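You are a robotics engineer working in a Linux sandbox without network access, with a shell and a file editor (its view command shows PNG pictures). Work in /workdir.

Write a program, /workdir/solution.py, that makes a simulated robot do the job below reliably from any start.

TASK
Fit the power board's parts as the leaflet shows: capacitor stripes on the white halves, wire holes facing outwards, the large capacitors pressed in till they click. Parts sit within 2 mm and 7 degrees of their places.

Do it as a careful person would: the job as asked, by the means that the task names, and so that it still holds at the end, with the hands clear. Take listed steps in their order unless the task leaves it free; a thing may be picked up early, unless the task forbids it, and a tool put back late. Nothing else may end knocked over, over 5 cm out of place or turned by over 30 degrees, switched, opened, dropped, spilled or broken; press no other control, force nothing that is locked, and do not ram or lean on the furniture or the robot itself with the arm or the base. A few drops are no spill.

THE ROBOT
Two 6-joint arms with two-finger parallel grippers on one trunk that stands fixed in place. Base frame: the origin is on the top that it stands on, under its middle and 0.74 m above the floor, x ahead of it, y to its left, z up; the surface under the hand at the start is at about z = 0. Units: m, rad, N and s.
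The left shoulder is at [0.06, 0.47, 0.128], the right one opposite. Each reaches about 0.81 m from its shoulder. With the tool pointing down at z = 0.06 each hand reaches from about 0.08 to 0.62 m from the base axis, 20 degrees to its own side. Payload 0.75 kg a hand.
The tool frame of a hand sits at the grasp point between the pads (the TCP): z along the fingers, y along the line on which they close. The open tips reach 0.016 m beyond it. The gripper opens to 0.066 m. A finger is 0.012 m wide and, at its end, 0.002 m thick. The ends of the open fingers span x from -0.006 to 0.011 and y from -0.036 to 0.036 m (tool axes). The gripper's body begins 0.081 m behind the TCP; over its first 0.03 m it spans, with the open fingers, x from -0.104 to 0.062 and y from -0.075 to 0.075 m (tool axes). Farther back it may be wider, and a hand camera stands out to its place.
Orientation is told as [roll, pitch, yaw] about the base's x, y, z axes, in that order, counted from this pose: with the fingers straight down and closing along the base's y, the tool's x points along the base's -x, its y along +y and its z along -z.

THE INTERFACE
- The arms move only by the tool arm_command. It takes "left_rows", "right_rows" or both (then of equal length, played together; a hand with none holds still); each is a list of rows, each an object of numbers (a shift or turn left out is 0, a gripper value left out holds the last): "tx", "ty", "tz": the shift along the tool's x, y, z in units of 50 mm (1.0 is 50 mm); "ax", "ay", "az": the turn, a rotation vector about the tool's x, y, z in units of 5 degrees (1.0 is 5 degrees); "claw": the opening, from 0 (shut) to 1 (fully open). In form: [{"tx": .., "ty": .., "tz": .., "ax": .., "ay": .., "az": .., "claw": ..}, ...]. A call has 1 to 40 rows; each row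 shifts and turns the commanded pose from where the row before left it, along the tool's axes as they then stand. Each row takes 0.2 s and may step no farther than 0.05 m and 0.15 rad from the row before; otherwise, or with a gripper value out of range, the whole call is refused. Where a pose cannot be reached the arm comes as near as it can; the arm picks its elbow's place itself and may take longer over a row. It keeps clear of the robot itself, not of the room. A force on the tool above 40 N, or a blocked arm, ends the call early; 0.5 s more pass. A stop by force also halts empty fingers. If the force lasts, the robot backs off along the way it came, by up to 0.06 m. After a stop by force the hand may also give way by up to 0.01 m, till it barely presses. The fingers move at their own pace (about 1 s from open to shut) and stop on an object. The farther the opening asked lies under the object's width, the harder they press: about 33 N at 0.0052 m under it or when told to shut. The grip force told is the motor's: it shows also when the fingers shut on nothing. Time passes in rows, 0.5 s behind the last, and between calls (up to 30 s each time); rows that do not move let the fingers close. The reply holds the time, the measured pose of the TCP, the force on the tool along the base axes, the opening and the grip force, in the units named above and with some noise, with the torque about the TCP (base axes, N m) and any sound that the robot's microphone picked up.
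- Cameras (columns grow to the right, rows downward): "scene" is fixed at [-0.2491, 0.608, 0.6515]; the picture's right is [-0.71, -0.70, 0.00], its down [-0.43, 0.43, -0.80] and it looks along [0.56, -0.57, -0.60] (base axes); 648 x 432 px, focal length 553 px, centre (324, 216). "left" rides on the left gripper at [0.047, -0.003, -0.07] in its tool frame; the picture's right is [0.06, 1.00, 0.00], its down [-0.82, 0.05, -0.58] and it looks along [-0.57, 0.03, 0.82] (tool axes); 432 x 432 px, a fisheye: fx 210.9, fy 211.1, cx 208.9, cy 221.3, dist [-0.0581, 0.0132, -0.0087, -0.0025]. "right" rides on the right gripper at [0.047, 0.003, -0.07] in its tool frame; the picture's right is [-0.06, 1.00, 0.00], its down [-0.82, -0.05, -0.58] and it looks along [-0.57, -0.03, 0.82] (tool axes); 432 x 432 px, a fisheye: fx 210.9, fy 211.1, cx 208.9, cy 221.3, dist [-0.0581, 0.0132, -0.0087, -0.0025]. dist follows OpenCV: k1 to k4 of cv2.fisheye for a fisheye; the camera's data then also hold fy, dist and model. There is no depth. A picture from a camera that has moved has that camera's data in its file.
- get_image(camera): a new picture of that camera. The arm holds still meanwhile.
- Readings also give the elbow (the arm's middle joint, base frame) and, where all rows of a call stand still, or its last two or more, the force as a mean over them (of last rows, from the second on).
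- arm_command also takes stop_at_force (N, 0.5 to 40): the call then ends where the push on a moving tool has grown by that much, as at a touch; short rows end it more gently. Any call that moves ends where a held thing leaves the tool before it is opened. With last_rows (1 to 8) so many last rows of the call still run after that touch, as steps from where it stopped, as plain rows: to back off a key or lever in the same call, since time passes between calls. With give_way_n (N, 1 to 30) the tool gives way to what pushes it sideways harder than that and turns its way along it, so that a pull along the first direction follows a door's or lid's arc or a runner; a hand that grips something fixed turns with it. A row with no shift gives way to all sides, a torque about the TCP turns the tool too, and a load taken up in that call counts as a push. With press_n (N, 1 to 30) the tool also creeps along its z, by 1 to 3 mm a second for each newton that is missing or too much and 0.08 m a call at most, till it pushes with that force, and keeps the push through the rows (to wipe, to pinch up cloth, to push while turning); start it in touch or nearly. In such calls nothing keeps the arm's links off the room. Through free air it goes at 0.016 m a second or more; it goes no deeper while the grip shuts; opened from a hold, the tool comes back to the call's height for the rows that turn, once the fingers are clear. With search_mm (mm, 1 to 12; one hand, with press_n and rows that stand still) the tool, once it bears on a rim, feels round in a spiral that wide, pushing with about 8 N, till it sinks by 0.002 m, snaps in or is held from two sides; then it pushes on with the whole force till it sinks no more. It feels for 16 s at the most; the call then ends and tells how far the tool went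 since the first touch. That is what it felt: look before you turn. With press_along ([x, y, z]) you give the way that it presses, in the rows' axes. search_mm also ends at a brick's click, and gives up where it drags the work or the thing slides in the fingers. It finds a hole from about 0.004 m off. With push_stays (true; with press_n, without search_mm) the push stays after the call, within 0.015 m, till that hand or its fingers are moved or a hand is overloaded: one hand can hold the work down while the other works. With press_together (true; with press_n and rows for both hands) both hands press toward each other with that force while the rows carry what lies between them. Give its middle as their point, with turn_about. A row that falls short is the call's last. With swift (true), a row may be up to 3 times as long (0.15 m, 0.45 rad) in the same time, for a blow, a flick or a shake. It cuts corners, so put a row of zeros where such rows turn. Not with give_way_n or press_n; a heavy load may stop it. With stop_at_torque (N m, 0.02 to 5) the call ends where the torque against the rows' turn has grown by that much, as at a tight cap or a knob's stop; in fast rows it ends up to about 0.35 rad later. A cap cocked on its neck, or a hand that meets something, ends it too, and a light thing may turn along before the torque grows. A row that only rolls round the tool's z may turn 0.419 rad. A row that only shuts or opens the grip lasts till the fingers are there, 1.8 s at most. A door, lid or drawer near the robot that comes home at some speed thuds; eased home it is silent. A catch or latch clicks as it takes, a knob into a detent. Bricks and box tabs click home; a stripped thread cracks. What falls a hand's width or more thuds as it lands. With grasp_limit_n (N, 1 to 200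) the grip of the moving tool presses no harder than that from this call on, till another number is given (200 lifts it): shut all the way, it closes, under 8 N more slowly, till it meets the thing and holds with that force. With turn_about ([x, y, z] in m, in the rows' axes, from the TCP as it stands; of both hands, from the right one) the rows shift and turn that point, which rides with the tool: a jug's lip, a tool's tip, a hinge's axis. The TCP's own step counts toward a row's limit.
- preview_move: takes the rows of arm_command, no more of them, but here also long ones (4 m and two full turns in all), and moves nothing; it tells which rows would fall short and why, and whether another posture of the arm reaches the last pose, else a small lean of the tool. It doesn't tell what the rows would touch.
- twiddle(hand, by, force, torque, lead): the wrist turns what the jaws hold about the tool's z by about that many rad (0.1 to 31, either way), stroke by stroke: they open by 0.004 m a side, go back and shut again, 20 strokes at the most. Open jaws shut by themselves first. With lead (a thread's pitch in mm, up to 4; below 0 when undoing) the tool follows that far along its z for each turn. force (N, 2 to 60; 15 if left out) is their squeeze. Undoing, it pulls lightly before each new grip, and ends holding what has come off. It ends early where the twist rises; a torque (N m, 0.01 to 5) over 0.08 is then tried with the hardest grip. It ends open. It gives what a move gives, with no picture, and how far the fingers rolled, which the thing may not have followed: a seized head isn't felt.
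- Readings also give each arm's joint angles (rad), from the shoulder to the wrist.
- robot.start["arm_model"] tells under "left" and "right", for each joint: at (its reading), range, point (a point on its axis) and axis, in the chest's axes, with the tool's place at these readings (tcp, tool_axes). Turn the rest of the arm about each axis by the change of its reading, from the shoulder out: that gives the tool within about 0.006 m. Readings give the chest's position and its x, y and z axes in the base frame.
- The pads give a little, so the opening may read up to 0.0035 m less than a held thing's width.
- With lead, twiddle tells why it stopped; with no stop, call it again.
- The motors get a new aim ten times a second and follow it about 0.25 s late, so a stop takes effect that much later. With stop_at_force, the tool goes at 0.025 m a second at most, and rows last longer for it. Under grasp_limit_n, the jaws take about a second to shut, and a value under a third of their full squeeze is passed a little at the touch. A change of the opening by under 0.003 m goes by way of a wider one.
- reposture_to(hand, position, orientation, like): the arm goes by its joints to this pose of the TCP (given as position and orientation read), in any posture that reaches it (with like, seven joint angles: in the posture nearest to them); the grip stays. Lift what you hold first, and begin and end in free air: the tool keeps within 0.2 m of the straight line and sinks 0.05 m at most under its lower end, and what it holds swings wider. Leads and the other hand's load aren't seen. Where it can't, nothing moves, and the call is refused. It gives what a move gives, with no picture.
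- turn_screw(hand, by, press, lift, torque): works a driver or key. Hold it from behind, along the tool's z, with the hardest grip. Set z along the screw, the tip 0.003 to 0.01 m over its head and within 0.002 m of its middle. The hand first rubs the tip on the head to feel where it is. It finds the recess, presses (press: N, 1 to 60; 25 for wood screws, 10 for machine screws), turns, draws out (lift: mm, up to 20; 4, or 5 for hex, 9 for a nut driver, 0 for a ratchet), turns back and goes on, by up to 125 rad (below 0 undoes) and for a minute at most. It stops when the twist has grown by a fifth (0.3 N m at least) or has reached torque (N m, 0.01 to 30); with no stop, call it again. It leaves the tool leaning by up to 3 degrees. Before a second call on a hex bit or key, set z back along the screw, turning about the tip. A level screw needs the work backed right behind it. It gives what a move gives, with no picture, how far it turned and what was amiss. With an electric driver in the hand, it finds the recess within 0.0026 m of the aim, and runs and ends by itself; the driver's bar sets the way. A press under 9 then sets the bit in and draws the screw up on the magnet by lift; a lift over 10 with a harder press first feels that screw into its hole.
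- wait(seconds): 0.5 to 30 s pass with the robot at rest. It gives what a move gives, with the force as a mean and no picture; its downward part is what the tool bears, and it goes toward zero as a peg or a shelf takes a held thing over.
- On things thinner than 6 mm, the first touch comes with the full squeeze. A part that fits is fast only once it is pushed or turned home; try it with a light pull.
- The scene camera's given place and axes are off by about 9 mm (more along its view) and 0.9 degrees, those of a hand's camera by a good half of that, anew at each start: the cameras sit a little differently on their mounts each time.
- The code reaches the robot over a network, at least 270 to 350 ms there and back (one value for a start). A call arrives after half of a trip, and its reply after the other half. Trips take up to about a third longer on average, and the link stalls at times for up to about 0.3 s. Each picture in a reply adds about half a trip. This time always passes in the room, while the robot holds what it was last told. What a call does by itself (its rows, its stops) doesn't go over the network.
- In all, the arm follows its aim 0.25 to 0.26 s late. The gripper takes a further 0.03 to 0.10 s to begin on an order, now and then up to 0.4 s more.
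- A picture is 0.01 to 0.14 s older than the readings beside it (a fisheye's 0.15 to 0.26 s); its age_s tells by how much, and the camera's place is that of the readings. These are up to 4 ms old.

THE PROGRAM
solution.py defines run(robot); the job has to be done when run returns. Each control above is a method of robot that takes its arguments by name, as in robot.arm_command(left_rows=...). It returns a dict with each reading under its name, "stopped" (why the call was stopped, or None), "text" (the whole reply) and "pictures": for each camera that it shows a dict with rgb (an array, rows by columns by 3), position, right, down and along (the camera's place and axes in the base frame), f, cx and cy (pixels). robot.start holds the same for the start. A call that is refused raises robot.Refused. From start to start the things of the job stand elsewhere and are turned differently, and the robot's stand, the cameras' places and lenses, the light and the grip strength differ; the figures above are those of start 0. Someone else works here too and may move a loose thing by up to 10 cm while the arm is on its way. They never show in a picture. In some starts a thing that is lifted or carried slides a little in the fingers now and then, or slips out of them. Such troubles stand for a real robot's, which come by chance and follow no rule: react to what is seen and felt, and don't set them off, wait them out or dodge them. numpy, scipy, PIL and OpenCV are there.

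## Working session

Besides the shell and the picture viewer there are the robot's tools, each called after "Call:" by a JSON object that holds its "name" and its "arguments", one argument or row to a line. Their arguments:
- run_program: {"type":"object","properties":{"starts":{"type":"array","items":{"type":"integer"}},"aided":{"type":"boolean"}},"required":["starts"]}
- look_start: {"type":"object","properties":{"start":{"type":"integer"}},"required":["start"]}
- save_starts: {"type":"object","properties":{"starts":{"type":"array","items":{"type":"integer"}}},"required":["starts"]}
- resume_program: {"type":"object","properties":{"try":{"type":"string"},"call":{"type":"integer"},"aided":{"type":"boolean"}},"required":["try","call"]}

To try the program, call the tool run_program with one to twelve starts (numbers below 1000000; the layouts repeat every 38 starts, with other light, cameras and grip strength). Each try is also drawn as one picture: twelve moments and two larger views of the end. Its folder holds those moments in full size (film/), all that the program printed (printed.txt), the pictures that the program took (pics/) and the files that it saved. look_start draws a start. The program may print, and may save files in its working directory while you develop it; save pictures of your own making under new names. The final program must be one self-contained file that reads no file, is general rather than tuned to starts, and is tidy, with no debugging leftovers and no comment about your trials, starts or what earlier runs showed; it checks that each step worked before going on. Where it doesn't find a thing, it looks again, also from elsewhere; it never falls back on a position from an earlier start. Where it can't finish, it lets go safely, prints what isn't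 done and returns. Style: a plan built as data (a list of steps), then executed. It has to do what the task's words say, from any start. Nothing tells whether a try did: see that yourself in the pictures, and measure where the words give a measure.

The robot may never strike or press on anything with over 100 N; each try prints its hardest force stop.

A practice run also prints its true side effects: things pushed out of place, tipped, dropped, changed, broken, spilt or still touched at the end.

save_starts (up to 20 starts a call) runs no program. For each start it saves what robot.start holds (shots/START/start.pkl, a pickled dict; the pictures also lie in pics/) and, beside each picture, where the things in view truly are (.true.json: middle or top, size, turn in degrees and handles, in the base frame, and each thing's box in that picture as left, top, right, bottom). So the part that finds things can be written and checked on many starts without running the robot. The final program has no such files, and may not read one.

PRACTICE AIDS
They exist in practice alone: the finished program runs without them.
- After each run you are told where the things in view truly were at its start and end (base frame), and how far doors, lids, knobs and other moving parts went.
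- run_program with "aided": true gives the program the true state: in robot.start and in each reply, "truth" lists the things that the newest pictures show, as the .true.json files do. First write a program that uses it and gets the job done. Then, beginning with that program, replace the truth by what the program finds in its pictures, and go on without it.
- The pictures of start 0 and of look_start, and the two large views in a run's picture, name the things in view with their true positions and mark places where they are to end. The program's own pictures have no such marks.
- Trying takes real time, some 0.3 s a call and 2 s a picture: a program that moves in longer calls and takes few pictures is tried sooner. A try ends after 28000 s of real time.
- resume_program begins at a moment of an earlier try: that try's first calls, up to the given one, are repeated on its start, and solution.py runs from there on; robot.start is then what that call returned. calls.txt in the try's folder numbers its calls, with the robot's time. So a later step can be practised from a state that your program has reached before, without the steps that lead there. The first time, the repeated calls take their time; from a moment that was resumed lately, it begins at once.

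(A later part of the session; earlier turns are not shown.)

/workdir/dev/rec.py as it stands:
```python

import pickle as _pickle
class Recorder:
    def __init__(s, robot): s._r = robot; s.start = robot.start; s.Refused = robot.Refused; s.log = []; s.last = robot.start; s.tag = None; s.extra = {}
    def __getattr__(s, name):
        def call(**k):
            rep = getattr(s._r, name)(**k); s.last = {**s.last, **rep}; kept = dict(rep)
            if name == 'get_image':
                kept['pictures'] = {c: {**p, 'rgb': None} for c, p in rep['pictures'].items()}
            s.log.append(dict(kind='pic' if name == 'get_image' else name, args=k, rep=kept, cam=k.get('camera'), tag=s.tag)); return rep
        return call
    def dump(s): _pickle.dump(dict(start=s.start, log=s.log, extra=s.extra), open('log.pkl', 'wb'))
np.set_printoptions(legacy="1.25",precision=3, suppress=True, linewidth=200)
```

```bash
cd /workdir/src; cat 70_* 72_*
```

```text
# ---------------------------------------------------------------- handling a part

ROLLS = np.array([-135, -45, 45, 135]) * DEG
ROLLING_HAND = column(118, (-145, -84)) + column(84, (-225, -62)) + prism(
    rectangle((-45, 45), (-45, 45), -64), rectangle((-30, 30), (-30, 30), 20))
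FINGERTIPS = shift(x=0.005, z=0.016)
SHADED = 2.5


def meeting_options():
    """Costs, places and turns for two hands that meet, the best first."""
    options = [((swing / 50) ** 2 + (lean / 40) ** 2 + (tip / 25) ** 2 + ((z - 0.1) / 0.07) ** 2 + 8 * dx,
                np.array([dx, 0, z]), rz(swing * DEG) @ ry(lean * DEG) @ rx(tip * DEG))
               for swing in (0, 20, -20, 40, -40, 60, -60) for lean in (0, 22, -22, 45, -45, 90, -90, 180)
               for tip in (0, 15, -15) for z in (0.1, 0.135, 0.18, 0.25) for dx in (0, 0.04, 0.12)]
    return sorted(options, key=lambda option: option[0])


MEETINGS = meeting_options()


def same_spin(seen, before):
    """A round part's pose, turned about its own axis to lie as near as it can to an earlier one."""
    R = seen[:3, :3].T @ before[:3, :3]
    return seen @ pose(rz(np.arctan2(R[1, 0] - R[0, 1], R[0, 0] + R[1, 1])))


class Hands(Bench):
    """Picks parts up, looks at them in the hand and passes them on."""

    def __init__(self, robot):
        super().__init__(robot)
        self.tried = []

    @staticmethod
    def where(part):
        return part.holder.here() @ part.pose if part.holder else part.pose

    def spot(self, arm, part):
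        """The pose of a part right before the fingers, as this arm's camera sees it."""
        kind, before = part.kind, self.where(part)
        centre, reach = moved(before, kind.middle), 0.01 if part.holder else 0.007
        glimpse = Glimpse(self.look(arm), centre, kind.radius + 0.02, 0.1 * MM, blockers=self.solids(None, part), lenience=2)
        doubt = [0.05] * 3 + [0.004] * 3 if part.holder else [0.03, 0.03, 0.1, 0.004, 0.004, 0.0012]
        fits = Fits(kind, [glimpse], before[:3, :3], centre, doubt).shake(8, 0.05, 0.002)
        fits.scan(disc(reach, 0.001) @ glimpse.axes.T, 8).draw(3, 2).shake(4, 0.04, 0.001).draw(2, 1.5, 1.2, 1).rank(1, 1)
        if fits.share[0] < 0.25 or np.linalg.norm(fits.centre[0] - centre) > reach + 0.002 * bool(part.holder):
            raise Trouble(f"the {kind.name} does not show where it was")
        return same_spin(fits.pose(), before) if kind.round else fits.pose()

    def close_on(self, hold, part, grasp):
        """Brings a hand's fingers round a part, guided by its camera, and shuts them."""
        arm = hold.arm
        self.travel(arm, arm.reach(self.where(part) @ grasp @ STAND_OFF), hold.opening, rest=2)
        seen = self.spot(arm, part)
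        tool = seen @ grasp
        arm.move([tool @ shift(z=-0.028), tool @ shift(z=-0.004)], rest=1, stop_at_force=30)
        arm.move([tool], rest=1)
        if arm.settle(tool, within(2.5, 1.3, 1)) > 4:
            raise Trouble(f"the fingers did not get round the {part.kind.name}")
        arm.grip(0.0)
        if not -0.0045 < arm.opening - hold.grasp.width < 0.002:
            self.let_go(arm, hold.opening)
            raise Trouble(f"the fingers missed the {part.kind.name}")
        part.pose, part.holder, part.width, part.measured = inverse(arm.here()) @ seen, arm, arm.opening, False
        part.pose = shift(y=-part.centre[1]) @ part.pose

    @staticmethod
    def let_go(arm, opening):
        """Opens the fingers and draws them back."""
        arm.grip(opening)
        arm.move([arm.here() @ STAND_OFF], step=0.02, rest=1)

    def release(self, part):
        """Leaves a held part where it is."""
        arm = part.holder
        arm.bear(0)
        part.pose, part.holder = self.where(part), None
        self.let_go(arm, part.width + 0.008)

    def seize(self, hold, part, spin):
        """Grasps a loose part, and notes that this way has been tried."""
        grasp = spin @ hold.grasp.pose
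        self.tried.append(part.pose @ grasp)
        self.close_on(hold, part, grasp)

    def pick(self, hold, part, spin):
        self.seize(hold, part, spin)
        hold.arm.move([LIFTED @ hold.arm.here()])

    def slide(self, part, view):
        """How far a part has slid in the fingers, across the sight of its hand's camera."""
        glimpse = Glimpse(view, part.centre, part.kind.radius + 0.014, MM, part.holder.here(), lenience=SHADED)
        steps = np.arange(-8, 8.1, 0.25)[:, None] * MM * unit(np.cross(glimpse.axes[:, 2], AXES[1]))
        fits = Fits(part.kind, [glimpse], [part.pose[:3, :3]] * len(steps), part.centre + steps, 1.0).rank(1.2, 1)
        return np.linalg.norm(fits.centre[0] - part.centre) if fits.share[0] > 0.1 else np.inf

    def meeting(self, giver, relative, fit):
        """Postures for both arms in which the taker's tool has this pose in the giver's, and which fit accepts."""
        taker, a, b = self.other(giver), UP, relative[:3, 2]
        across = unit(a - b)
        down = unit(a + b + 1e-3 * np.cross(across, AXES[0] + AXES[1] / 3))
        own = np.stack([np.cross(across, down), across, down], 1)
        ideal = np.diag([-giver.sign, giver.sign, -1.0]) @ own.T
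        ground = np.array([max(self.board[0, 3] - 0.125, 0.1), 0, 0])
        scenery, best = self.scenery(), (np.inf, None)
        for cost, place, turned in MEETINGS:
            if cost >= best[0]:
                break
            tool = pose(turned @ ideal, ground + place)
            mine = giver.joints(tool)
            theirs = None if mine is None else taker.reach(tool @ relative)
            if theirs is not None:
                cost += strain(theirs) + fit(mine, theirs, scenery)
                best = min(best, (cost, (mine, theirs)), key=lambda option: option[0])
        if not np.isfinite(best[0]):
            raise Trouble("the hands find no place to meet")
        return best[1]

    def inspect(self, part):
        """Measures how a part sits in the fingers, from the other camera's views of it as the wrist rolls."""
        giver, kind = part.holder, part.kind
        taker = self.other(giver)
        R = ry((140, 115, 150)[part.troubles % 3] * DEG)
        relative = pose(R, UP * part.centre[2] - R @ (SIGHT * 0.12 + taker.mount[:3, 3]))

        def fit(mine, theirs, scenery):
            if np.any(mine[:5] < EASY_LOW[:5]) or np.any(mine[:5] > EASY_HIGH[:5]):
                return np.inf
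            rolling = ROLLING_HAND + part.solids()
            room = min(clearance(giver, mine, rolling, scenery), clearance(taker, theirs, hand(FULL_OPENING), scenery))
            return strain(np.r_[mine[:5], 0]) if room > 0.012 else np.inf

        mine, theirs = self.meeting(giver, relative, fit)
        rolls = (ROLLS + (0, 25, -25)[part.troubles % 3] * DEG)[::1 if giver.at[5] < 0 else -1]
        self.travel(giver, np.r_[mine[:5], rolls[0]], rest=2)
        self.travel(taker, theirs, FULL_OPENING, rest=2)
        glimpses = [Glimpse(self.look(giver), part.centre, kind.radius + 0.02, 0.15 * MM, giver.here(), lenience=2)]
        for roll in rolls:
            if roll != rolls[0]:
                giver.follow(giver.joint_line(giver.at, np.r_[giver.at[:5], roll]), rest=2)
            glimpses.append(Glimpse(self.look(taker), part.centre, kind.radius + 0.022, 0.15 * MM, giver.here(), True, lenience=2))
        fits = fit_held(kind, glimpses, part.pose)
        if fits.share[0] < 0.2:
            raise Trouble(f"the {kind.name} does not show in the fingers")
        part.pose, part.measured = fits.pose(), True

    def hand_over(self, hold, part, spin):
        giver, taker, grasp = part.holder, hold.arm, spin @ hold.grasp.pose
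        relative = part.pose @ grasp

        def fit(mine, theirs, scenery):
            tool = giver.tool(mine)
            back, away = taker.reach(tool @ relative @ STAND_OFF), giver.reach(tool @ STAND_OFF)
            if back is None or away is None or giver.reach(tool) is None:
                return np.inf
            carried = self.carried(giver), hand(hold.opening)
            room = min(clearance(giver, mine, carried[0], scenery), clearance(taker, theirs, carried[1], scenery),
                       clearance(giver, away, carried[0], scenery), clearance(taker, back, carried[1], scenery))
            return strain(mine) if room > 0.012 else np.inf

        self.travel(giver, self.meeting(giver, relative, fit)[0], rest=1)
        if self.slide(part, self.look(giver)) > 0.002:
            self.inspect(part)
            return
        self.close_on(hold, part, grasp)
        part.passes += 1
        self.let_go(giver, giver.opening + 0.01)

    def put_down(self, part):
        """Lays a held part on a free place of the table."""
        arm, options = part.holder, []
        load, things = self.carried(arm, part.width + 0.008), self.scenery()[1:] + arm.base
        for x, y in itertools.product(np.arange(0.1, 0.45, 0.05), np.arange(0.05, 0.45, 0.05) * SIDE[arm.side]):
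            room = column(20, (0, 30)).at(shift(x, y)).gap(things)
            for tilt, R in LOOKS if room > 0.01 else ():
                depth, own = (-solids.at(pose(R)).bounds[0][:, 2].min() for solids in (load, part.solids()))
                options.append((tilt / 45 + (depth - own) / 0.003 - room / 0.02, pose(R, (x, y, depth + 0.0015))))
        for _, tool in sorted(options, key=lambda option: option[0]):
            postures = [arm.reach(M) for M in (LIFTED @ tool, tool, tool @ STAND_OFF)]
            if all(q is not None and clearance(arm, q, load, things) > 0.008 for q in postures):
                self.travel(arm, postures[0])
                arm.move([tool], rest=1, free=False)
                self.release(part)
                return
        raise Trouble(f"no free place for the {part.kind.name}")

    def poking(self, part, points):
        """An arm, and its tool's poses that bring the shut fingertips to these points at a part, or None."""
        scenery, options = self.scenery(part), []
        for arm, (tilt, R) in itertools.product(self.arms, LOOKS):
            tools = [pose(R, point) @ inverse(FINGERTIPS) for point in points]
            postures = [arm.reach(M) for M in [LIFTED @ tools[0]] + tools]
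            if all(q is not None for q in postures):
                cost = tilt / 15 + strain(postures[1]) + 0.1 * effort(arm.at, postures[0])
                options.append((cost, arm, tools, postures))
        for _, arm, tools, postures in sorted(options, key=lambda option: option[0]):
            if all(clearance(arm, q, hand(0.0), scenery) > 0.002 for q in postures):
                return arm, tools
        return None

    def shove(self, part):
        """Pushes a part that can't be grasped where it lies to where it has more room."""
        things, solids = self.scenery(part)[1:] + together(arm.base for arm in self.arms), part.solids()
        inward = unit((self.nearest_arm(part.centre).shoulder + (0.2, 0, 0) - part.centre) * [1, 1, 0])

        def promise(way):
            return min(solids.at(shift(*way * 0.035 + UP * 0.003)).gap(things), 0.02) + 0.004 * way @ inward

        options = []
        for way in sorted(ROUND[::2, :, 0], key=promise, reverse=True):
            behind = ((part.centre - solids.corners) @ way).max() + 0.012
            start = (part.centre - way * behind) * [1, 1, 0] + UP * (max(part.foot, 0) + 0.005)
            if plan := self.poking(part, [start, start + way * 0.045]):
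                options.append((self.graspability(part, shift(*way * 0.035) @ part.pose) + 40 * promise(way), way, *plan))
        if not options:
            raise Trouble(f"there is no way to get at the {part.kind.name}")
        _, way, arm, tools = max(options, key=lambda option: option[0])
        self.travel(arm, arm.reach(LIFTED @ tools[0]), 0.0)
        arm.move(tools + [shift(*-way * 0.008) @ LIFTED @ tools[1]], step=0.006, stop_at_force=25)
        part.pose = shift(*way * 0.035) @ part.pose

    def graspability(self, part, elsewhere):
        """How many ways there would be to grasp a part in another pose, on a log scale."""
        now, part.pose = part.pose, elsewhere
        holds = Route(self, part).starts()
        part.pose = now
        return np.log1p(len(holds))


# ---------------------------------------------------------------- parts that stick in a block

SWINGS = np.array([46, 38, 30, 22]) * DEG


def hold_down(angle):
    """The push (N) that keeps a block down while a part in it is tipped. The arm adds to it as the angle grows."""
    return np.interp(abs(angle), (15 * DEG, 40 * DEG), (22, 11))


def rocked(grasp, angle, rise):
    """The tool's pose in a part's upright frame, when it has tipped that part onto an edge under one finger."""
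    axis = np.cross(UP, grasp.pose[:3, 1])
    return shift(z=rise + grasp.width / 2 * abs(np.sin(angle))) @ pose(turn(axis * angle)) @ grasp.pose


def straightened(M, width):
    """The pose of a part of this width that leans on an edge, once it is set upright."""
    axis = np.cross(M[:3, 2], UP)
    lean = np.linalg.norm(axis)
    return pose(turn(unit(axis) * np.arcsin(min(lean, 1))) @ M[:3, :3], M[:3, 3] - UP * lean * width / 2)


class Puller(Hands):
    """Gets parts out of a block that would come up with them."""

    def __init__(self, robot):
        super().__init__(robot)
        self.rockings = []

    def rocked_ways(self, part):
        """The directions in which a part was tipped before."""
        return [way for kind, point, way in self.rockings if kind is part.kind and np.linalg.norm(point - part.centre) < 0.05]

    def block_under(self, part):
        """The block in which a part may stand, or None."""
        blocks = (self.blocks[i:i + 1] for i in range(len(self.blocks.corners)))
        stands = abs(part.pose[2, 2]) > (0.55 if self.rocked_ways(part) else 0.88) and part.foot > 0.003
        return next((block for block in blocks if stands and block.gap(speck(part.centre)) < 0.02), None)

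    @staticmethod
    def stroke(route, hold, block, side):
        """How hard it is to lever a part out to one side with a hold, and how far it can be tipped there."""
        kind, grasp, frame = route.part.kind, hold.grasp, straightened(route.rest, hold.grasp.width)
        across = side * grasp.pose[:3, 1]
        way = frame[:3, :3] @ across
        support = 0.5 - block.first_hit(frame[:3, 3] * [1, 1, 0] + UP * 0.006 + way / 2, -way[None])[0]
        levers = grasp.width / 2 - moved(inverse(route.spin), kind.pins) @ across
        strength = kind.shoulder - moved(grasp.pose, PAD)[2] + 0.007 + 0.6 * grasp.width
        cost = 2 * levers.sum() / strength + 3 * np.clip(1 - support / 0.06, 0, 1)
        for angle in SWINGS:
            postures = [hold.arm.reach(frame @ rocked(grasp, side * angle * share, 0.003)) for share in (1, 0.5)]
            if all(q is not None and abs(q - postures[0]).max() < 1 and
                   clearance(hold.arm, q, hand(grasp.width), route.fixed + route.others) > 0.001 for q in postures):
                return cost + 4 * (SWINGS[0] - angle), side * angle
        return cost + 5, 0.0

    def rocking_hold(self, route, block):
        """The best deep hold for levering a part out, and the angles to which it tips the part in turn."""
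        kind, options, before = route.part.kind, [], self.rocked_ways(route.part)
        deepest = max(kind.shoulder - 0.02, 0.0095)
        for arm, grip, lean, flip in itertools.product(self.arms, kind.grips(), (0, 15, -15, 30, -30), (1, -1)):
            holds = (route.picking(arm, make_grasp(kind, *grip, lean, flip, deepest + up, 0.0)) for up in (0, 0.002, 0.004))
            if hold := next(filter(None, holds), None):
                (easier, first), (harder, second) = sorted(self.stroke(route, hold, block, side) for side in (1, -1))
                way = route.rest[:3, :3] @ hold.grasp.pose[:3, 1]
                cost = 0.6 * hold.cost + easier + 0.3 * harder + 2.5 * sum((way @ other) ** 2 for other in before)
                options.append((cost, hold, [angle for angle in (first, second) if angle]))
        if not options:
            raise Trouble(f"there is no room to grasp the {kind.name} in its block")
        return min(options, key=lambda option: option[0])[1:]

    @staticmethod
    def tip(part, grasp, frame, goal):
        """Tips a part in small steps, pushing its block down and following as it rises. Tells whether it went along."""
        def state():
            now = inverse(frame) @ arm.here() @ inverse(grasp.pose)
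            lean = grasp.pose[:3, 1] @ now[:3, 2]
            return np.arcsin(lean), np.clip(now[2, 3] - grasp.width / 2 * abs(lean), 0, PIN_DEPTH)

        arm = part.holder
        start = state()[0]
        arm.bear(hold_down(start))
        for angle in np.linspace(start, goal, 2 + int(abs(goal - start) / (8 * DEG)))[1:]:
            arm.move([frame @ rocked(grasp, angle, state()[1])], free=False, push=hold_down(angle))
            if angle * goal > 0 and arm.opening > part.width + 0.0035:
                return False
        return True

    def comes_free(self, part):
        """Lifts a part a little, and tells from two pictures whether its block stays down. If not, it is lowered again."""
        arm, patterns, sights = part.holder, [], []
        tool, plane = arm.here(), shift(*self.where(part)[:2, 3], BLOCK_TOP)
        for height in (0.008, 0.019):
            arm.move([shift(z=height) @ tool], step=0.004, free=False, rest=2)
            blockers = self.solids() + part.solids().at(arm.here())
            rgb, seen = self.look(arm).flat(plane, (80, 80), 1.0, blockers)
            patterns.append(tints(140 * rgb, np.full(3, 140.0)))
            sights.append(seen)
        pink = cv2.dilate(np.maximum(*(likeness(tint, "pink", 1.5) for tint in patterns)), np.ones((7, 7))) > 0.5
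        seen = sights[0] * sights[1]
        before, after = (np.stack([detail(tint[..., 0], seen), 3 * detail(tint[..., 1], seen)]) * pink for tint in patterns)
        if agreement(before, after) > 0.45:
            return True
        arm.move([shift(z=0.001) @ tool], step=0.004, free=False)
        return False

    def pull_out(self, part, block):
        """Takes a part off a block. Pins that stick are levered out by tipping the part to one side or the other."""
        if part.pose[2, 2] < 0:
            part.pose = part.pose @ shift(z=part.kind.size[2]) @ pose(rx(np.pi))
        route, sunk = Route(self, part), part.foot < BLOCK_TOP - 0.002
        hold, angles = self.rocking_hold(route, block)
        arm, grasp, free = hold.arm, hold.grasp, False
        self.rockings.append((part.kind, part.centre, route.rest[:3, :3] @ grasp.pose[:3, 1]))
        self.seize(hold, part, route.spin)
        frame = straightened(arm.here() @ inverse(grasp.pose), grasp.width)
        try:
            free = not sunk and self.comes_free(part)
            for angle in angles * 2:
                free = free or self.tip(part, grasp, frame, angle) and self.comes_free(part)
            if not free:
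                self.tip(part, grasp, frame, 0.0)
                free = self.comes_free(part)
        finally:
            if not free:
                self.release(part)
        if not free:
            raise Trouble(f"the {part.kind.name} sticks in its block")
        arm.move([shift(z=0.03) @ arm.here()])
        self.inspect(part)
```

```bash
cd /workdir/src; cat 75_* 80_*; cat ../dev/hooks.py ../dev/j3.py ../dev/mk.sh
```

```text
# ---------------------------------------------------------------- fitting a part to the board

PIN_TIPS = shift(z=-PIN_DEPTH)
ENTERED = 0.0028
CLICKING = "large capacitor"


@dataclass(eq=False)
class Place:
    """A place of the leaflet, the part that is in it, and whether that was seen to sit well."""
    name: str
    x: float
    y: float
    degrees: float
    part: Part = None
    clicked: bool = False
    done: bool = False

    def __str__(self):
        return f"the {self.name} at ({self.x}, {self.y}) mm of the board"

    def poses(self, board):
        """The poses in which a part is right here."""
        return [board @ place_pose(self.x, self.y, self.degrees + angle) for angle in KINDS[self.name].turns]


class HoleSearch:
    """Where the holes may lie beside the aim, after the pins have missed them at some points."""

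    STEP = 0.25 * MM
    GRID = np.stack(np.meshgrid(*[np.arange(-20, 21) * STEP] * 2), -1)

    def __init__(self):
        squared = (self.GRID ** 2).sum(-1)
        self.odds = np.exp(-squared / (2 * (0.7 * MM) ** 2)) + 0.04 * np.exp(-squared / (2 * (1.8 * MM) ** 2))

    def missed(self, point):
        self.odds *= 1 - 0.9 / (1 + (np.linalg.norm(self.GRID - point, axis=-1) / MM) ** 8)

    def best(self):
        return self.GRID.reshape(-1, 2)[cv2.GaussianBlur(self.odds, (0, 0), 0.9 * MM / self.STEP).argmax()]


class Fitter(Puller):
    """Puts held parts into the board and sees to it that they sit well."""

    def peck(self, part, aim):
        """Sets a part's pins down lightly on a point of the board. Tells where their tips end up."""
        arm, tips = part.holder, part.pose @ PIN_TIPS
        arm.move([shift(z=0.005) @ aim @ inverse(tips)], rest=1)
        arm.settle(aim, within(1.3, 0.45, 0.45), tips, loose=(1,), tries=6)
        arm.sink(tips, aim[2, 3] - PIN_DEPTH)
        for force, least in zip((9, 14) if part.kind.name == CLICKING else (3, 7), (-np.inf, 0.0012)):
            if least < aim[2, 3] - (arm.here() @ tips)[2, 3] < ENTERED:
                arm.bear(force, tips)
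        return (arm.here() @ tips)[:3, 3]

    def press(self, arm, tip, place):
        """Presses a part home: lightly, or ever harder till it clicks. A stop by force ends that."""
        with suppress(Trouble):
            for force in (10, 16, 21, 25) if place.name == CLICKING else (7,):
                if force < 12 or not arm.clicked:
                    arm.bear(force, tip)
        place.clicked |= arm.clicked

    def insert(self, part, place, goal):
        """Finds the holes with a held part's pins, presses it home and lets go."""
        arm, local, search = part.holder, inverse(self.board) @ goal, HoleSearch()
        arm.clicked = place.clicked = False
        for count in range(12):
            if count % 3 == 0:
                above = shift(z=0.014) if count else LIFTED
                if count:
                    arm.move([above @ goal @ inverse(part.pose)], rest=1)
                else:
                    self.travel(arm, arm.reach(above @ goal @ inverse(part.pose)), rest=2)
                view = self.look(arm)
                self.track_board(view)
                goal = self.board @ local
                if self.slide(part, view) > 0.0011:
                    part.measured = False
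                    arm.move([LIFTED @ goal @ inverse(part.pose)])
                    return
            tips = moved(inverse(goal), self.peck(part, goal @ shift(*search.best())))
            if tips[2] < -ENTERED:
                break
            search.missed(tips[:2])
        else:
            self.board_in_doubt = True
            raise Trouble(f"the pins of the {place.name} did not find their holes")
        self.press(arm, part.pose, place)
        place.part, part.fitted = part, True
        self.release(part)

    def seating(self, place, views):
        """Where a fitted part is seen to be, in its place's frame, or None if it does not show there."""
        part, kind = place.part, place.part.kind
        goal = min(place.poses(self.board), key=lambda goal: apart(goal, part.pose)[1])
        centre, neighbours = moved(goal, kind.middle), self.solids(None, part)
        glimpses = [Glimpse(view, centre, kind.radius + 0.016, 0.3 * MM, blockers=neighbours, lenience=SHADED) for view in views]
        fits = Fits(kind, glimpses, [goal[:3, :3]] * 4, centre + np.arange(4)[:, None] * 0.002 * UP, [0.08, 0.08, 0.05, 0.0015, 0.0015, 0.003])
        fits.vary(HALF_TURNS[:2]).shake(3, 0.06, 0.001)
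        fits.bonus = 30.0 * (np.einsum("hij,ij->h", fits.R, goal[:3, :3]) > 2)
        fits.draw(3, 2, 1.5, 1.2, 1).rank(1, 1)
        if fits.share[0] < 0.25:
            return None
        return min((inverse(right) @ fits.pose() for right in place.poses(self.board)), key=lambda M: apart(M, np.eye(4))[1])

    def press_home(self, place, seen):
        """Presses on a fitted part's top with shut fingers."""
        part = place.part
        top = (place.poses(self.board)[0] @ shift(z=seen[2, 3] + part.kind.size[2]))[:3, 3]
        plan = self.poking(part, [top + UP * 0.003])
        if plan:
            arm, (tool,) = plan
            self.travel(arm, arm.reach(LIFTED @ tool), 0.0)
            arm.move([tool], rest=1)
            arm.settle(tool, within(3, 1, 1.5))
            arm.clicked = False
            arm.sink(FINGERTIPS, top[2] - seen[2, 3] - 0.003)
            self.press(arm, FINGERTIPS, place)
            arm.move([LIFTED @ tool])

    def confirm(self, place, views=()):
        """Looks whether a part sits well. It is pressed if it stands high, and counts as loose again if it is astray."""
        views, point = list(views), moved(place.poses(self.board)[0], place.part.kind.middle)
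        for pressed in (False, True):
            for count in (2, 4):
                for _ in range(count - len(views)):
                    views += filter(None, [self.look_at(self.nearest_arm(point), point, 0.13, views)])
                seen = self.seating(place, views)
                if seen is not None and sits_well(seen, 1.35 if pressed else 1):
                    break
            if seen is not None and sits_well(seen, 1.35 if pressed else 1) and (pressed or place.clicked or place.name != CLICKING):
                place.done, place.part.pose = True, min(place.poses(self.board), key=lambda goal: apart(goal, place.part.pose)[1])
                return
            if pressed or seen is None or np.hypot(*seen[:2, 3]) > 0.003 or apart(seen, np.eye(4))[1] > 20 * DEG:
                break
            self.press_home(place, seen)
            views = []
        place.part.fitted, place.part, place.done = False, None, False
        self.board_in_doubt = True
        raise Trouble(f"{place} does not sit well")


def sits_well(seen, slack):
    distance, angle = apart(seen, np.eye(4))
    return distance < slack * 0.0014 and angle < slack * 5 * DEG


# ---------------------------------------------------------------- the job

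class Job(Fitter):
    """The steps of the plan, and what to do when one of them fails."""

    def __init__(self, robot):
        super().__init__(robot)
        self.places = [Place(*entry) for entry in LEAFLET]

    def advance(self, place):
        """Makes the next move that brings a part to a place."""
        part = self.held(*self.arms)
        if part and (part.kind.name != place.name or part.troubles > 3):
            return self.put_down(part)
        if self.board_in_doubt:
            return self.find_board()
        if place.part:
            return self.confirm(place)
        part = part or self.locate(place.name, sum(other.name == place.name and not other.part for other in self.places))
        if part.loose and (block := self.block_under(part)):
            return self.pull_out(part, block)
        route = Route(self, part, place.poses(self.board))
        holds = route.find()
        if part.loose:
            holds = holds or route.starts()
            return self.pick(holds[0], part, route.spin) if holds else self.shove(part)
        if not part.measured and (len(holds) < 2 or part.troubles):
            return self.inspect(part)
        if len(holds) > 1:
            return self.hand_over(holds[1], part, route.spin)
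        if not holds:
            return self.put_down(part)
        return self.insert(part, place, route.placing(part.holder, holds[0].grasp)[1])

    def fit(self, place):
        for _ in range(16):
            if place.done:
                return
            self.advance(place)
        raise Trouble(f"no headway with {place}")

    def review(self):
        """Looks over the whole board from several sides, and again at any part that does not seem to sit well."""
        views = []
        for x in (-0.06, 0.0, 0.06):
            point, pair = moved(self.board, (x, 0, 0.015)), []
            for _ in range(2):
                pair += filter(None, [self.look_at(self.nearest_arm(point), point, 0.16, pair)])
            views += pair
        self.track_board(views[-1])
        for place in self.places:
            if place.part:
                seen = self.seating(place, best_views(views, place.part.centre, 4))
                place.done = seen is not None and sits_well(seen, 1)

    def draw_back(self):
        """Frees both hands and takes them out of the way."""
        if part := self.held(*self.arms):
            self.put_down(part)
        for arm in self.arms:
            self.park(arm)

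    def recover(self):
        """Gets the hands clear after a trouble, and looks for a part that has slipped out."""
        part, lost = self.held(*self.arms), False
        if part:
            part.troubles, part.measured = part.troubles + 1, False
            lost = part.holder.opening < part.width - 0.004
        if lost:
            part.pose, part.holder = self.where(part), None
            part.pose = shift(z=-part.foot) @ part.pose
        for arm in sorted(self.arms, key=lambda arm: bool(self.held(arm))):
            if clearance(arm, arm.at, self.carried(arm), self.scenery() + self.body(self.other(arm))) < 0.012:
                with suppress(Trouble):
                    if self.held(arm):
                        arm.move([LIFTED @ arm.here()])
                    else:
                        self.let_go(arm, arm.opening + 0.006)
        for arm in self.arms:
            self.park(arm)
        if lost:
            self.search(part.kind.name, part.centre)

    def attempt(self, step):
        """Does a step, again and again if it fails. Tells whether it was done."""
        for _ in range(step.tries):
            try:
                step.action(*step.arguments)
                return True
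            except (Trouble, self.robot.Refused) as trouble:
                print(f"{step.title}: {trouble}")
                with suppress(Trouble, self.robot.Refused):
                    self.recover()
        return False


@dataclass
class Step:
    """A step of the plan. Without one that is vital, those after it make no sense."""
    title: str
    action: Callable
    arguments: tuple = ()
    tries: int = 3
    vital: bool = False


def make_plan(job):
    return [
        Step("find the board and calibrate the arms", job.calibrate, vital=True),
        Step("find the parts", job.survey, vital=True),
        *(Step(f"fit {place}", job.fit, (place,), tries=8) for place in job.places),
        Step("look over the board", job.review),
        *(Step(f"make sure of {place}", job.fit, (place,), tries=4) for place in job.places),
    ]


def run(robot):
    job = Job(robot)
    try:
        for step in make_plan(job):
            if not job.attempt(step) and step.vital:
                break
    finally:
        job.attempt(Step("draw the hands back", job.draw_back))
        undone = [str(place) for place in job.places if not place.done]
        print("Not done: " + "; ".join(undone) if undone else "All parts are fitted.")

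import time, traceback, functools
_T = open('trace.txt', 'w'); _S = dict(r=None, fits=None, depth=0)
def clock(): r = _S['r']; return r.last.get('clock', 0) if r else 0
def T(*a): print('%4.0f %s' % (clock(), ' ' * _S['depth']), *a, file=_T, flush=True)
def sounds(rep): return [l for l in rep['text'].split('\n') if not l.startswith(('left', 'right', 'chest', 'clock', 'stopped in'))]
def keep(what, obj):
    r = _S['r']; r.extra.setdefault('kept', []).append((what, len(r.log), obj))
def pack(fits):
    return dict(kind=fits.kind.name, R=fits.R, centre=fits.centre, strayed=fits.strayed, firmness=fits.firmness, score=fits.score, share=fits.share, glimpses=[g.args for g in fits.glimpses])
def hook(cls, name):
    def deco(f):
        old = cls.__dict__[name]; static = isinstance(old, staticmethod); old = old.__func__ if static else old
        def new(*a, **k): return f(old, *a, **k)
        setattr(cls, name, staticmethod(new) if static else new)
    return deco
def nest(old, *a, **k):
    _S['depth'] += 1
    try: return old(*a, **k)
    finally: _S['depth'] -= 1
@hook(Glimpse, '__init__')
def _(old, self, view, centre, radius, slide, frame=np.eye(4), swayed=False, blockers=Solids(), lenience=1):
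    old(self, view, centre, radius, slide, frame, swayed, blockers, lenience); B = view.blockers + blockers
    self.args = (getattr(view, 'call', None), view.pose, (B.corners.astype(np.float32), B.normals.astype(np.float32)), centre, radius, slide, frame, swayed, lenience)
@hook(Arm, 'look')
def _(old, self):
    v = old(self); v.call = len(self.robot.log); self.robot.log[-1]['pose'] = v.pose; return v
@hook(Arm, 'read')
def _(old, self, reply):
    old(self, reply)
    if reply.get('heard'): T('HEARD', reply['heard'])
    if reply.get('stopped'): T('STOPPED', self.side, reply['stopped'])
@hook(Fits, 'rank')
def _(old, self, *a): _S['fits'] = self; return old(self, *a)
def true_of(name, near):
    for e in _S['r'].log[::-1]:
        if e['kind'] == 'pic':
            ts = [t for t in e['rep'].get('truth', []) if t['name'] == name]
            return min(ts, key=lambda t: np.linalg.norm(np.array(t['centre']) - near), default=None)
def desc(h): G = h.grasp.pose; return '%s(%.0f,%.0f,h%.0f)' % (h.arm.side[0], np.arccos(np.clip(-G[2, 2], -1, 1)) / DEG, np.arctan2(G[1, 1], G[0, 1]) / DEG % 180, moved(G, PAD)[2] / MM)
def tw(M, n=1): e = to_twist(M); return '%s %s' % ((e[:3] / DEG).round(n), (e[3:] / MM).round(1))
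def change(kind, before, after): return '%s %s' % ((rotvec(after[:3, :3] @ before[:3, :3].T) / DEG).round(), ((moved(after, kind.middle) - moved(before, kind.middle)) / MM).round(1))
def pdesc(p): return '%s %s t%.0f foot %.1f' % (p.kind.name, (p.centre / MM).round(), np.arccos(np.clip(p.pose[2, 2], -1, 1)) / DEG, p.foot / MM)
@hook(Bench, 'calibrate')
def _(old, self):
    nest(old, self); T('calibrated', len(self.calibration.sightings), tw(self.board), 'cpu %.0f' % time.process_time())
    _S['r'].extra.update(errors={a.side: a.errors for a in self.arms}, board=self.board)
@hook(Bench, 'survey')
def _(old, self): nest(old, self); T('surveyed', len(self.parts), 'blocks', len(self.blocks.corners), 'cpu %.0f' % time.process_time()); keep('scene', dict(parts=[(p.kind.name, p.pose, p.odds) for p in self.parts], fixtures=self.fixtures.corners))
@hook(Bench, 'search')
def _(old, self, name, point): T('SEARCH', name, point); nest(old, self, name, point)
@hook(Bench, 'examine')
def _(old, self, part):
    found = nest(old, self, part); keep('examine', pack(_S['fits']))
    t = found and true_of(found.kind.name, found.centre)
    T('examined', part.kind.name, '%.2f' % part.certainty, '->', found and '%s %.2f' % (pdesc(found), found.certainty), t and 'true %s t%s' % ((np.array(t['centre']) / MM).round(), t['tilt'])); return found
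@hook(Bench, 'find_board')
def _(old, self): b = self.board; T('FIND BOARD'); nest(old, self); T('board moved', tw(inverse(b) @ self.board))
@hook(BoardPattern, 'refine')
def _(old, self, view, board, blockers):
    new, q = old(self, view, board, blockers); T('board q %.2f' % q, (to_twist(inverse(board) @ new)[2:5] / [DEG, MM, MM]).round(2)); return new, q
@hook(Route, 'find')
def _(old, self): t = time.process_time(); ch = old(self); T('route', *map(desc, ch), '%.1f' % ch[-1].cost if ch else '', 'cpu %.1f' % (time.process_time() - t)); return ch
@hook(Hands, 'spot')
def _(old, self, arm, part):
    before = self.where(part)
    try: return old(self, arm, part)
    finally: f = _S['fits']; keep('spot', pack(f)); T('spot %.2f' % f.share[0], change(part.kind, before, f.pose()))
@hook(Hands, 'close_on')
def _(old, self, hold, part, grasp): old(self, hold, part, grasp); T('closed', desc(hold), 'width %.1f/%.1f' % (part.width / MM, hold.grasp.width / MM))
@hook(Hands, 'slide')
def _(old, self, part, view): s = old(self, part, view); keep('slide', pack(_S['fits'])); T('slide %.1f share %.2f' % (s / MM, _S['fits'].share[0])); return s
@hook(Hands, 'inspect')
def _(old, self, part):
    before = part.pose; _S['fits'] = None
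    try: old(self, part)
    finally:
        f = _S['fits']
        if f:
            keep('held', pack(f)); rival = [s for s, R in zip(f.score, f.R) if np.sum(R * f.R[0]) < 2.7]
            T('held %.2f' % f.share[0], '%.0f' % f.score[0], 'rival %.0f' % rival[0] if rival else '', change(part.kind, before, f.pose()), 'sway', (f.strayed[0, 6:9] / MM).round(1))
for _name in ('put_down', 'shove'):
    @hook(Hands, _name)
    def _(old, self, part, name=_name): T(name.upper(), part.kind.name); nest(old, self, part)
@hook(Puller, 'rocking_hold')
def _(old, self, route, block):
    t = time.process_time(); h, s = old(self, route, block); w = route.rest[:3, :3] @ h.grasp.pose[:3, 1]
    T('rocking', desc(h), 'way %.0f' % (np.arctan2(w[1], w[0]) / DEG), [round(v / DEG) for v in s], 'cpu %.1f' % (time.process_time() - t)); return h, s
@hook(Puller, 'tip')
def _(old, part, grasp, frame, goal):
    a = part.holder; n = len(_S['r'].log)
    try: ok = None; ok = old(part, grasp, frame, goal); return ok
    finally:
        R = [e['rep'] for e in _S['r'].log[n:]]; now = inverse(frame) @ a.here() @ inverse(grasp.pose)
        T('tip %.0f' % (goal / DEG), ok, 'at %.0f z%.1f' % (np.arcsin(grasp.pose[:3, 1] @ now[:3, 2]) / DEG, now[2, 3] / MM), 'w', *['%.1f' % ((r[a.side + '_grip_width'] - part.width) / MM) for r in R], 'F', *['%.0f' % r[a.side + '_contact_force'][2] for r in R], 'M%.2f' % max(np.linalg.norm(r[a.side + '_wrist_torque']) for r in R))
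_agreement = agreement
def agreement(a, b): _S['agree'] = _agreement(a, b); return _S['agree']
@hook(Puller, 'comes_free')
def _(old, self, part):
    a = part.holder; o = a.opening; tool = a.here(); free = old(self, part); f = []
    for e in [e for e in _S['r'].log if e['kind'] == 'pic'][-2:]:
        near = (tool @ part.pose)[:3, 3]; ts = [t for t in e['rep'].get('truth', []) if 'block' in t['name']]
        t = min(ts, key=lambda t: np.linalg.norm(np.array(t['centre']) - near), default=None); f.append(t and (round(t['centre'][2] / MM), t['tilt']))
    keep('free', dict(call=len(_S['r'].log), tool=tool, pose=part.pose, kind=part.kind.name))
    T('free', free, '%.2f' % _S['agree'], 'block', f, 'opening %.1f %.1f' % (o / MM, a.opening / MM)); return free
@hook(Fitter, 'peck')
def _(old, self, part, aim):
    p = old(self, part, aim); a = part.holder; e = inverse(self._goal()) @ a.here() @ part.pose @ PIN_TIPS
    T('peck', 'aim', (moved(inverse(self._goal()), aim[:3, 3])[:2] / MM).round(1), 'hover', _S['hover'], 'end', tw(e), 'F%.0f' % a.reply[a.side + '_contact_force'][2]); return p
@hook(Arm, 'sink')
def _(old, self, tip, height):
    if _S.get('goal'): _S['hover'] = tw(inverse(_S['goal']()) @ self.here() @ tip)
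    old(self, tip, height)
@hook(Fitter, 'insert')
def _(old, self, part, place, goal):
    local = inverse(self.board) @ goal; self._goal = _S['goal'] = lambda: self.board @ local; _S['part'] = part
    T('insert', 'tilt %.0f' % (tilt_of(goal @ inverse(part.pose)) / DEG)); nest(old, self, part, place, goal)
@hook(Arm, 'bear')
def _(old, self, force, tip=np.eye(4)):
    old(self, force, tip)
    if force and _S.get('goal'): T('bear', force, tw(inverse(_S['goal']()) @ self.here() @ tip), 'F%.0f' % self.reply[self.side + '_contact_force'][2])
def board_truth(job, place):
    b = true_of('power board holder', job.board[:3, 3])
    t = true_of(place.name, place.poses(job.board)[0][:3, 3])
    if not (b and t): return ''
    yaw = rotvec(job.board[:3, :3])[2]; d = rz(-yaw) @ (np.array(t['centre']) - b['centre']) / MM - [place.x, place.y, 0]
    return 'true %s z%+.1f yaw %.0f tilt %s' % (d[:2].round(1), t['centre'][2] / MM - 22 - (KINDS[place.name].size[2] / MM - 6) / 2, (t['yaw'] - yaw / DEG - place.degrees + 45) % 90 - 45, t['tilt'])
@hook(Fitter, 'seating')
def _(old, self, place, views):
    s = old(self, place, views); f = _S['fits']; keep('seat', pack(f))
    T('seat', place.name, len(views), '%.2f' % f.share[0], s is not None and tw(s), board_truth(self, place)); return s
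@hook(Fitter, 'press_home')
def _(old, self, place, seen): T('PRESS HOME'); nest(old, self, place, seen)
@hook(Job, 'attempt')
def _(old, self, step):
    if not (step.title.startswith('make sure') and step.arguments[0].done): T('==', step.title, 'cpu %.0f' % time.process_time())
    action = step.action
    def traced(*a):
        try: action(*a)
        except (Trouble, self.robot.Refused) as e: T('TROUBLE', e, [f.name for f in traceback.extract_tb(e.__traceback__) if f.name not in ('new', '_', 'nest', 'traced')][-4:]); raise
        except Exception: T('CRASH', traceback.format_exc()); raise
    return old(self, Step(step.title, traced, step.arguments, step.tries, step.vital))
@hook(Job, 'recover')
def _(old, self):
    try: nest(old, self)
    except (Trouble, self.robot.Refused) as e: T('TROUBLE IN RECOVERY', e); raise
_job_run = run
def run(robot):
    r = _S['r'] = Recorder(robot)
    try: main(r)
    finally: r.dump(); T('end cpu %.0f' % time.process_time())

class _Late(Exception): pass
@hook(Job, 'advance')
def _(old, self, place):
    if clock() > 2900: raise _Late()
    return old(self, place)
def main(r):
    try: _job_run(r)
    except _Late: print('LATE')
#!/bin/bash
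cd /workdir/dev; cat ../src/*.py rec.py hooks.py "$@" > ../solution.py; python -c "import ast;ast.parse(open('/workdir/solution.py').read())"; date
```

```bash
cd /workdir/dev; cat t1.py k1.py k2.py; sed -n 1,200p lib.py; cat rec.py ed.py
```

```text
import sys,re,glob
# time per part and the sequence of events
for f in sorted(glob.glob('/workdir/runs/%s_start*/trace.txt'%sys.argv[1]),key=lambda f:int(f.split('start')[1].split('/')[0])):
    out=[];t0=0;name=None;ev=''
    for l in open(f):
        m=re.match(r' *(\d+) +(.*)',l)
        if not m: continue
        t,s=int(m[1]),m[2]
        if s.startswith('==') or s.startswith('end cpu'):
            if name: out.append('%s %d %s'%(name,t-t0,re.sub(r'p{3,}',lambda m:'p%d'%len(m[0]),ev)))
            w=s.split(); name=(w[3][:4] if w[1]=='fit' else 'M'+w[5][:4] if w[1]=='make' else w[1][:4]); t0=t; ev=''
        for k,c in (('examined','e'),('SHOVE','S'),('closed','c'),('held','i'),('peck','p'),('TROUBLE','!'),('PUT_DOWN','D'),('SEARCH','?'),('FIND BOARD','B'),('PRESS HOME','H'),('tip ','t'),('seat','s'),('surveyed','V')):
            if s.startswith(k): ev+=c
    print(f.split('/')[-2],' | '.join(out)); print()
from lib import *
run,what=sys.argv[1:3]; times=[float(t) for t in sys.argv[3:]]
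L,K,V,items=kept(run); ims=[]
for t in times:
    w,c,kind,make=min((it for it in items if it[0]==what),key=lambda it:abs(it[1]-t)); f=make(); print(w,c,kind,f.share[:2],f.score[:3],f.centre[0]/MM); explain(f)
    row=[fit(overlay(f,n),300) for n in range(len(f.glimpses))]; ims+=row
sheet(ims,len(row) if len(row)>1 else 4)
from lib import *
run,side,t0,t1=sys.argv[1],sys.argv[2],float(sys.argv[3]),float(sys.argv[4])
L=pickle.load(open(f'/workdir/runs/{run}/log.pkl','rb')); K=Kinematics(side,L['start']); K.set_errors(L['extra']['errors'][side]); aim=None; clock=0
for i,e in enumerate(L['log']):
    r=e['rep']; clock=r.get('clock',clock)
    if e['kind']=='pic':
        if t0<=clock<=t1: print('    pic',e['cam'],i+1)
        continue
    ro,pi,ya=r[side+'_orientation']; at=pose(pointing(ya,pi,ro),r[side+'_position']); a=e['args']; rows=a.get(side+'_rows')
    if e['kind']=='reposture_to' and a['hand']==side:
        ro,pi,ya=a['orientation']; aim=pose(pointing(ya,pi,ro),a['position'])
    elif rows:
        for w in rows: aim=aim@from_twist(np.array([w.get(k,0) for k in ('ax','ay','az','tx','ty','tz')])*np.repeat([5*DEG,0.05],3))
        if r['stopped']: aim=at
    else: continue
    if t0<=clock<=t1:
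        q=K.nominal_joints(at); qa=K.nominal_joints(aim); T=K.tool(q)
        print('%.1f'%clock,i+1,e['kind'][:3],len(rows or []),(T[:3,3]/MM).round(1),'dq',((qa-q)*1000).round().astype(int),'F',np.round(r[side+'_contact_force']).astype(int),'M',np.round(r[side+'_wrist_torque'],2),'w%.1f'%(r[side+'_grip_width']/MM),'STOP' if r['stopped'] else '')
import glob as _g, os as _o
_o.environ.setdefault('OPENBLAS_NUM_THREADS','1')
for _f in sorted(_g.glob('/workdir/src/*.py')): exec(compile(open(_f).read(),_f,'exec'))
import sys,glob,json,pickle
sys.path.insert(0,'/workdir/tmp')
from mont import mont
from tr import truth
np.set_printoptions(precision=3,suppress=True,linewidth=200)
def save(name,im,k=1):
    if k!=1: im=cv2.resize(im,None,fx=k,fy=k,interpolation=cv2.INTER_CUBIC)
    cv2.imwrite('/workdir/tmp/'+name+'.png',np.ascontiguousarray(im[...,::-1] if im.ndim==3 else im))
def load_old(run):
    L=pickle.load(open(f'/workdir/runs/{run}/log.pkl','rb')); out=[]; last=L['start']
    K={h:Kinematics(h,L['start']) for h in SIDE}
    for e in L['log']:
        if e['kind']=='pic':
            v=View(e['rep']['pictures'][e['cam']]); v.read=last; v.tag=e.get('tag'); v.truth=e['rep'].get('truth'); out.append(v); v.name=e['cam']
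            if e['cam'] in K:
                v.arm=K[e['cam']]; v.joints=v.arm.nominal_joints(v.told@inverse(v.arm.told_mount)); v.opening=last[e['cam']+'_grip_width']
        else: last=e['rep']
    return L,K,out
def load(run):
    L=pickle.load(open(f'/workdir/runs/{run}/log.pkl','rb')); out=[]; last=L['start']
    K={h:Kinematics(h,L['start']) for h in SIDE}
    files=sorted((f for f in glob.glob(f'/workdir/runs/{run}/pics/*.png') if not f.split('/')[-1].startswith('000_')),key=lambda f:int(f.split('/')[-1].split('_')[0]))
    for h in K:
        if 'errors' in L['extra']: K[h].set_errors(L['extra']['errors'][h])
    for i,e in enumerate(L['log']):
        if e['kind']=='pic':
            p=e['rep']['pictures'][e['cam']]
            if p['rgb'] is None:
                f=files[len(out)]; assert e['cam'] in f; p={**p,'rgb':cv2.imread(f)[...,::-1]}
            v=View(p,K[e['cam']].grey if e['cam'] in K else None); v.read=last; v.tag=e.get('tag'); v.truth=e['rep'].get('truth'); out.append(v); v.name=e['cam']; v.call=i+1; v.hands=e.get('hands')
            if e['cam'] in K:
                v.arm=K[e['cam']]; v.joints=v.arm.nominal_joints(v.told@inverse(v.arm.told_mount)); v.opening=last[e['cam']+'_grip_width']; v.pose=v.arm.camera(v.joints)
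        else: last=e['rep']
    return L,K,out
def gam(im,g=0.6): return np.clip((im/255.)**g*255,0,255).astype(np.uint8)
def crop(v,c,half=0.035,n=300,camera=None):
    M=v.pose if camera is None else camera
    c=np.array(c,float); z=unit(c-M[:3,3]); x=unit(M[:3,0]-z*(z@M[:3,0])); y=np.cross(z,x)
    a,b=np.meshgrid(*[np.linspace(-half,half,n)]*2)
    uv=v.pixels(c+a[...,None]*x+b[...,None]*y,M).astype(np.float32)
    return cv2.remap(v.rgb,uv[...,0],uv[...,1],cv2.INTER_CUBIC)
def sheet(ims,cols,k=1): mont([np.ascontiguousarray(i[...,::-1]) for i in ims],k,cols)
def blockers_of(v):
    return fingers(round(v.opening,3)).at(v.arm.tool(v.joints)) if v.arm is not None else Solids()
def overlay(fits,n,i=0,k=3,plain=False):
    g=fits.glimpses[n]
    im=cv2.resize(gam(g.rgb),None,fx=k,fy=k,interpolation=cv2.INTER_CUBIC)
    if plain: return im
    import copy; f=copy.copy(fits); f.keep([i])
    _,R,eyes=f.stance(n); P,D,Ln,sorts,seen=f.kind.model.outline(eyes)
    X=(P-eyes[:,None])@R.transpose(0,2,1); uv,free=g.project(X)
    for p,s,t in zip(uv[0],(seen&free)[0],sorts[0]):
        if s: cv2.circle(im,tuple(int(x) for x in ((p+0.5)*k-0.5)*16),int(6*k),[(0,255,0),(255,0,0),(255,255,0),(0,255,255)][t],-1,cv2.LINE_AA,4)
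    return im
def close_sets(runs=(7,11,21,22,23,25,4,36)):
    for run in runs:
        L,K,V=load(f'016_start{run}'); T={}
        for v in V:
            for t in v.truth or []: T[(t['name'],tuple(t['centre']))]=t
        for t in L['start']['truth']: T[(t['name'],tuple(t['centre']))]=t
        for tag in dict.fromkeys(v.tag for v in V if isinstance(v.tag,tuple)):
            yield run,T[tag],[v for v in V if v.tag==tag],[v for v in V if v.tag in('survey','cal')]
def explain(f,i=0):
    import copy; f=copy.copy(f); f.keep([i]); s='prior %.0f'%-(f.firmness*f.strayed**2).sum()
    for n,g in enumerate(f.glimpses):
        h,_,uv,nr,lk,l,sort=g.edge_points(*f.stance(n)); _,d,w=g.pair(uv,nr,lk); fo=w*np.exp(-d**2)
        h,uv,c,a=g.surface_points(*f.stance(n)); x,y=np.rint(uv).astype(int).T
        s+=' |'+''.join(' %s %.0f/%.0f'%('FCMP'[j],(fo*l)[sort==j].sum(),l[sort==j].sum()) for j in range(4))+' col %.0f/%.0f'%((a*g.matches[c,y,x]).sum(),(a*TELLING[c]).sum())
    print('%.0f'%f.score[0],s,(f.strayed[0,9:]/MM).round(1))
def blockers_of(v):
    if v.arm is None: return Solids()
    B=(fingers(round(v.opening,3))+PALM[[0,2,3]]).at(v.arm.tool(v.joints))
    for h,(M,o,q) in (v.hands or {}).items():
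        if h!=v.name: B=B+together(v.others[h].bodies(q,hand(round(o,3))))
    return B+POST+together(k.base for k in v.others.values())+v.arm.bodies(v.joints,Solids())[1]
_load=load
def load(run):
    L,K,V=_load(run)
    for v in V: v.others=K; v.blockers=blockers_of(v)
    return L,K,V
def kept(run):
    L,K,V=load(run); by={v.call:v for v in V}; out=[]
    for what,call,p in L['extra'].get('kept',[]):
        if not isinstance(p,dict) or 'glimpses' not in p: continue
        def make(p=p):
            G=[]
            for c,P,B,centre,radius,slide,frame,swayed,*more in p['glimpses']:
                v=by[c]; v.pose=P; v.blockers=Solids(*(b.astype(float) for b in B)); v.clear=None; G.append(Glimpse(v,centre,radius,slide,frame,swayed,Solids(),*more)); G[-1].view=v
            f=Fits(KINDS[p['kind']],G,p['R'],p['centre'],[1]*6); f.strayed,f.firmness,f.score,f.share=p['strayed'],p['firmness'],p['score'],p['share']; return f
        out.append((what,by[p['glimpses'][0][0]].read['clock'],p['kind'],make))
    return L,K,V,out
def fit(im,n=260): return cv2.resize(im,(n,n),interpolation=cv2.INTER_AREA)

import pickle as _pickle
class Recorder:
    def __init__(s, robot): s._r = robot; s.start = robot.start; s.Refused = robot.Refused; s.log = []; s.last = robot.start; s.tag = None; s.extra = {}
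    def __getattr__(s, name):
        def call(**k):
            rep = getattr(s._r, name)(**k); s.last = {**s.last, **rep}; kept = dict(rep)
            if name == 'get_image':
                kept['pictures'] = {c: {**p, 'rgb': None} for c, p in rep['pictures'].items()}
            s.log.append(dict(kind='pic' if name == 'get_image' else name, args=k, rep=kept, cam=k.get('camera'), tag=s.tag)); return rep
        return call
    def dump(s): _pickle.dump(dict(start=s.start, log=s.log, extra=s.extra), open('log.pkl', 'wb'))
np.set_printoptions(legacy="1.25",precision=3, suppress=True, linewidth=200)
def edit(p, *pairs):
    p='/workdir/'+p; s=open(p).read()
    for a,b in pairs:
        assert s.count(a)==1,(p,a[:80],s.count(a)); s=s.replace(a,b)
    open(p,'w').write(s)
def between(p, a, b, new):
    p='/workdir/'+p; s=open(p).read(); assert s.count(a)==1,(a,s.count(a)); i=s.index(a); j=s.index(b,i) if b else len(s)
    open(p,'w').write(s[:i]+new+s[j:])
```

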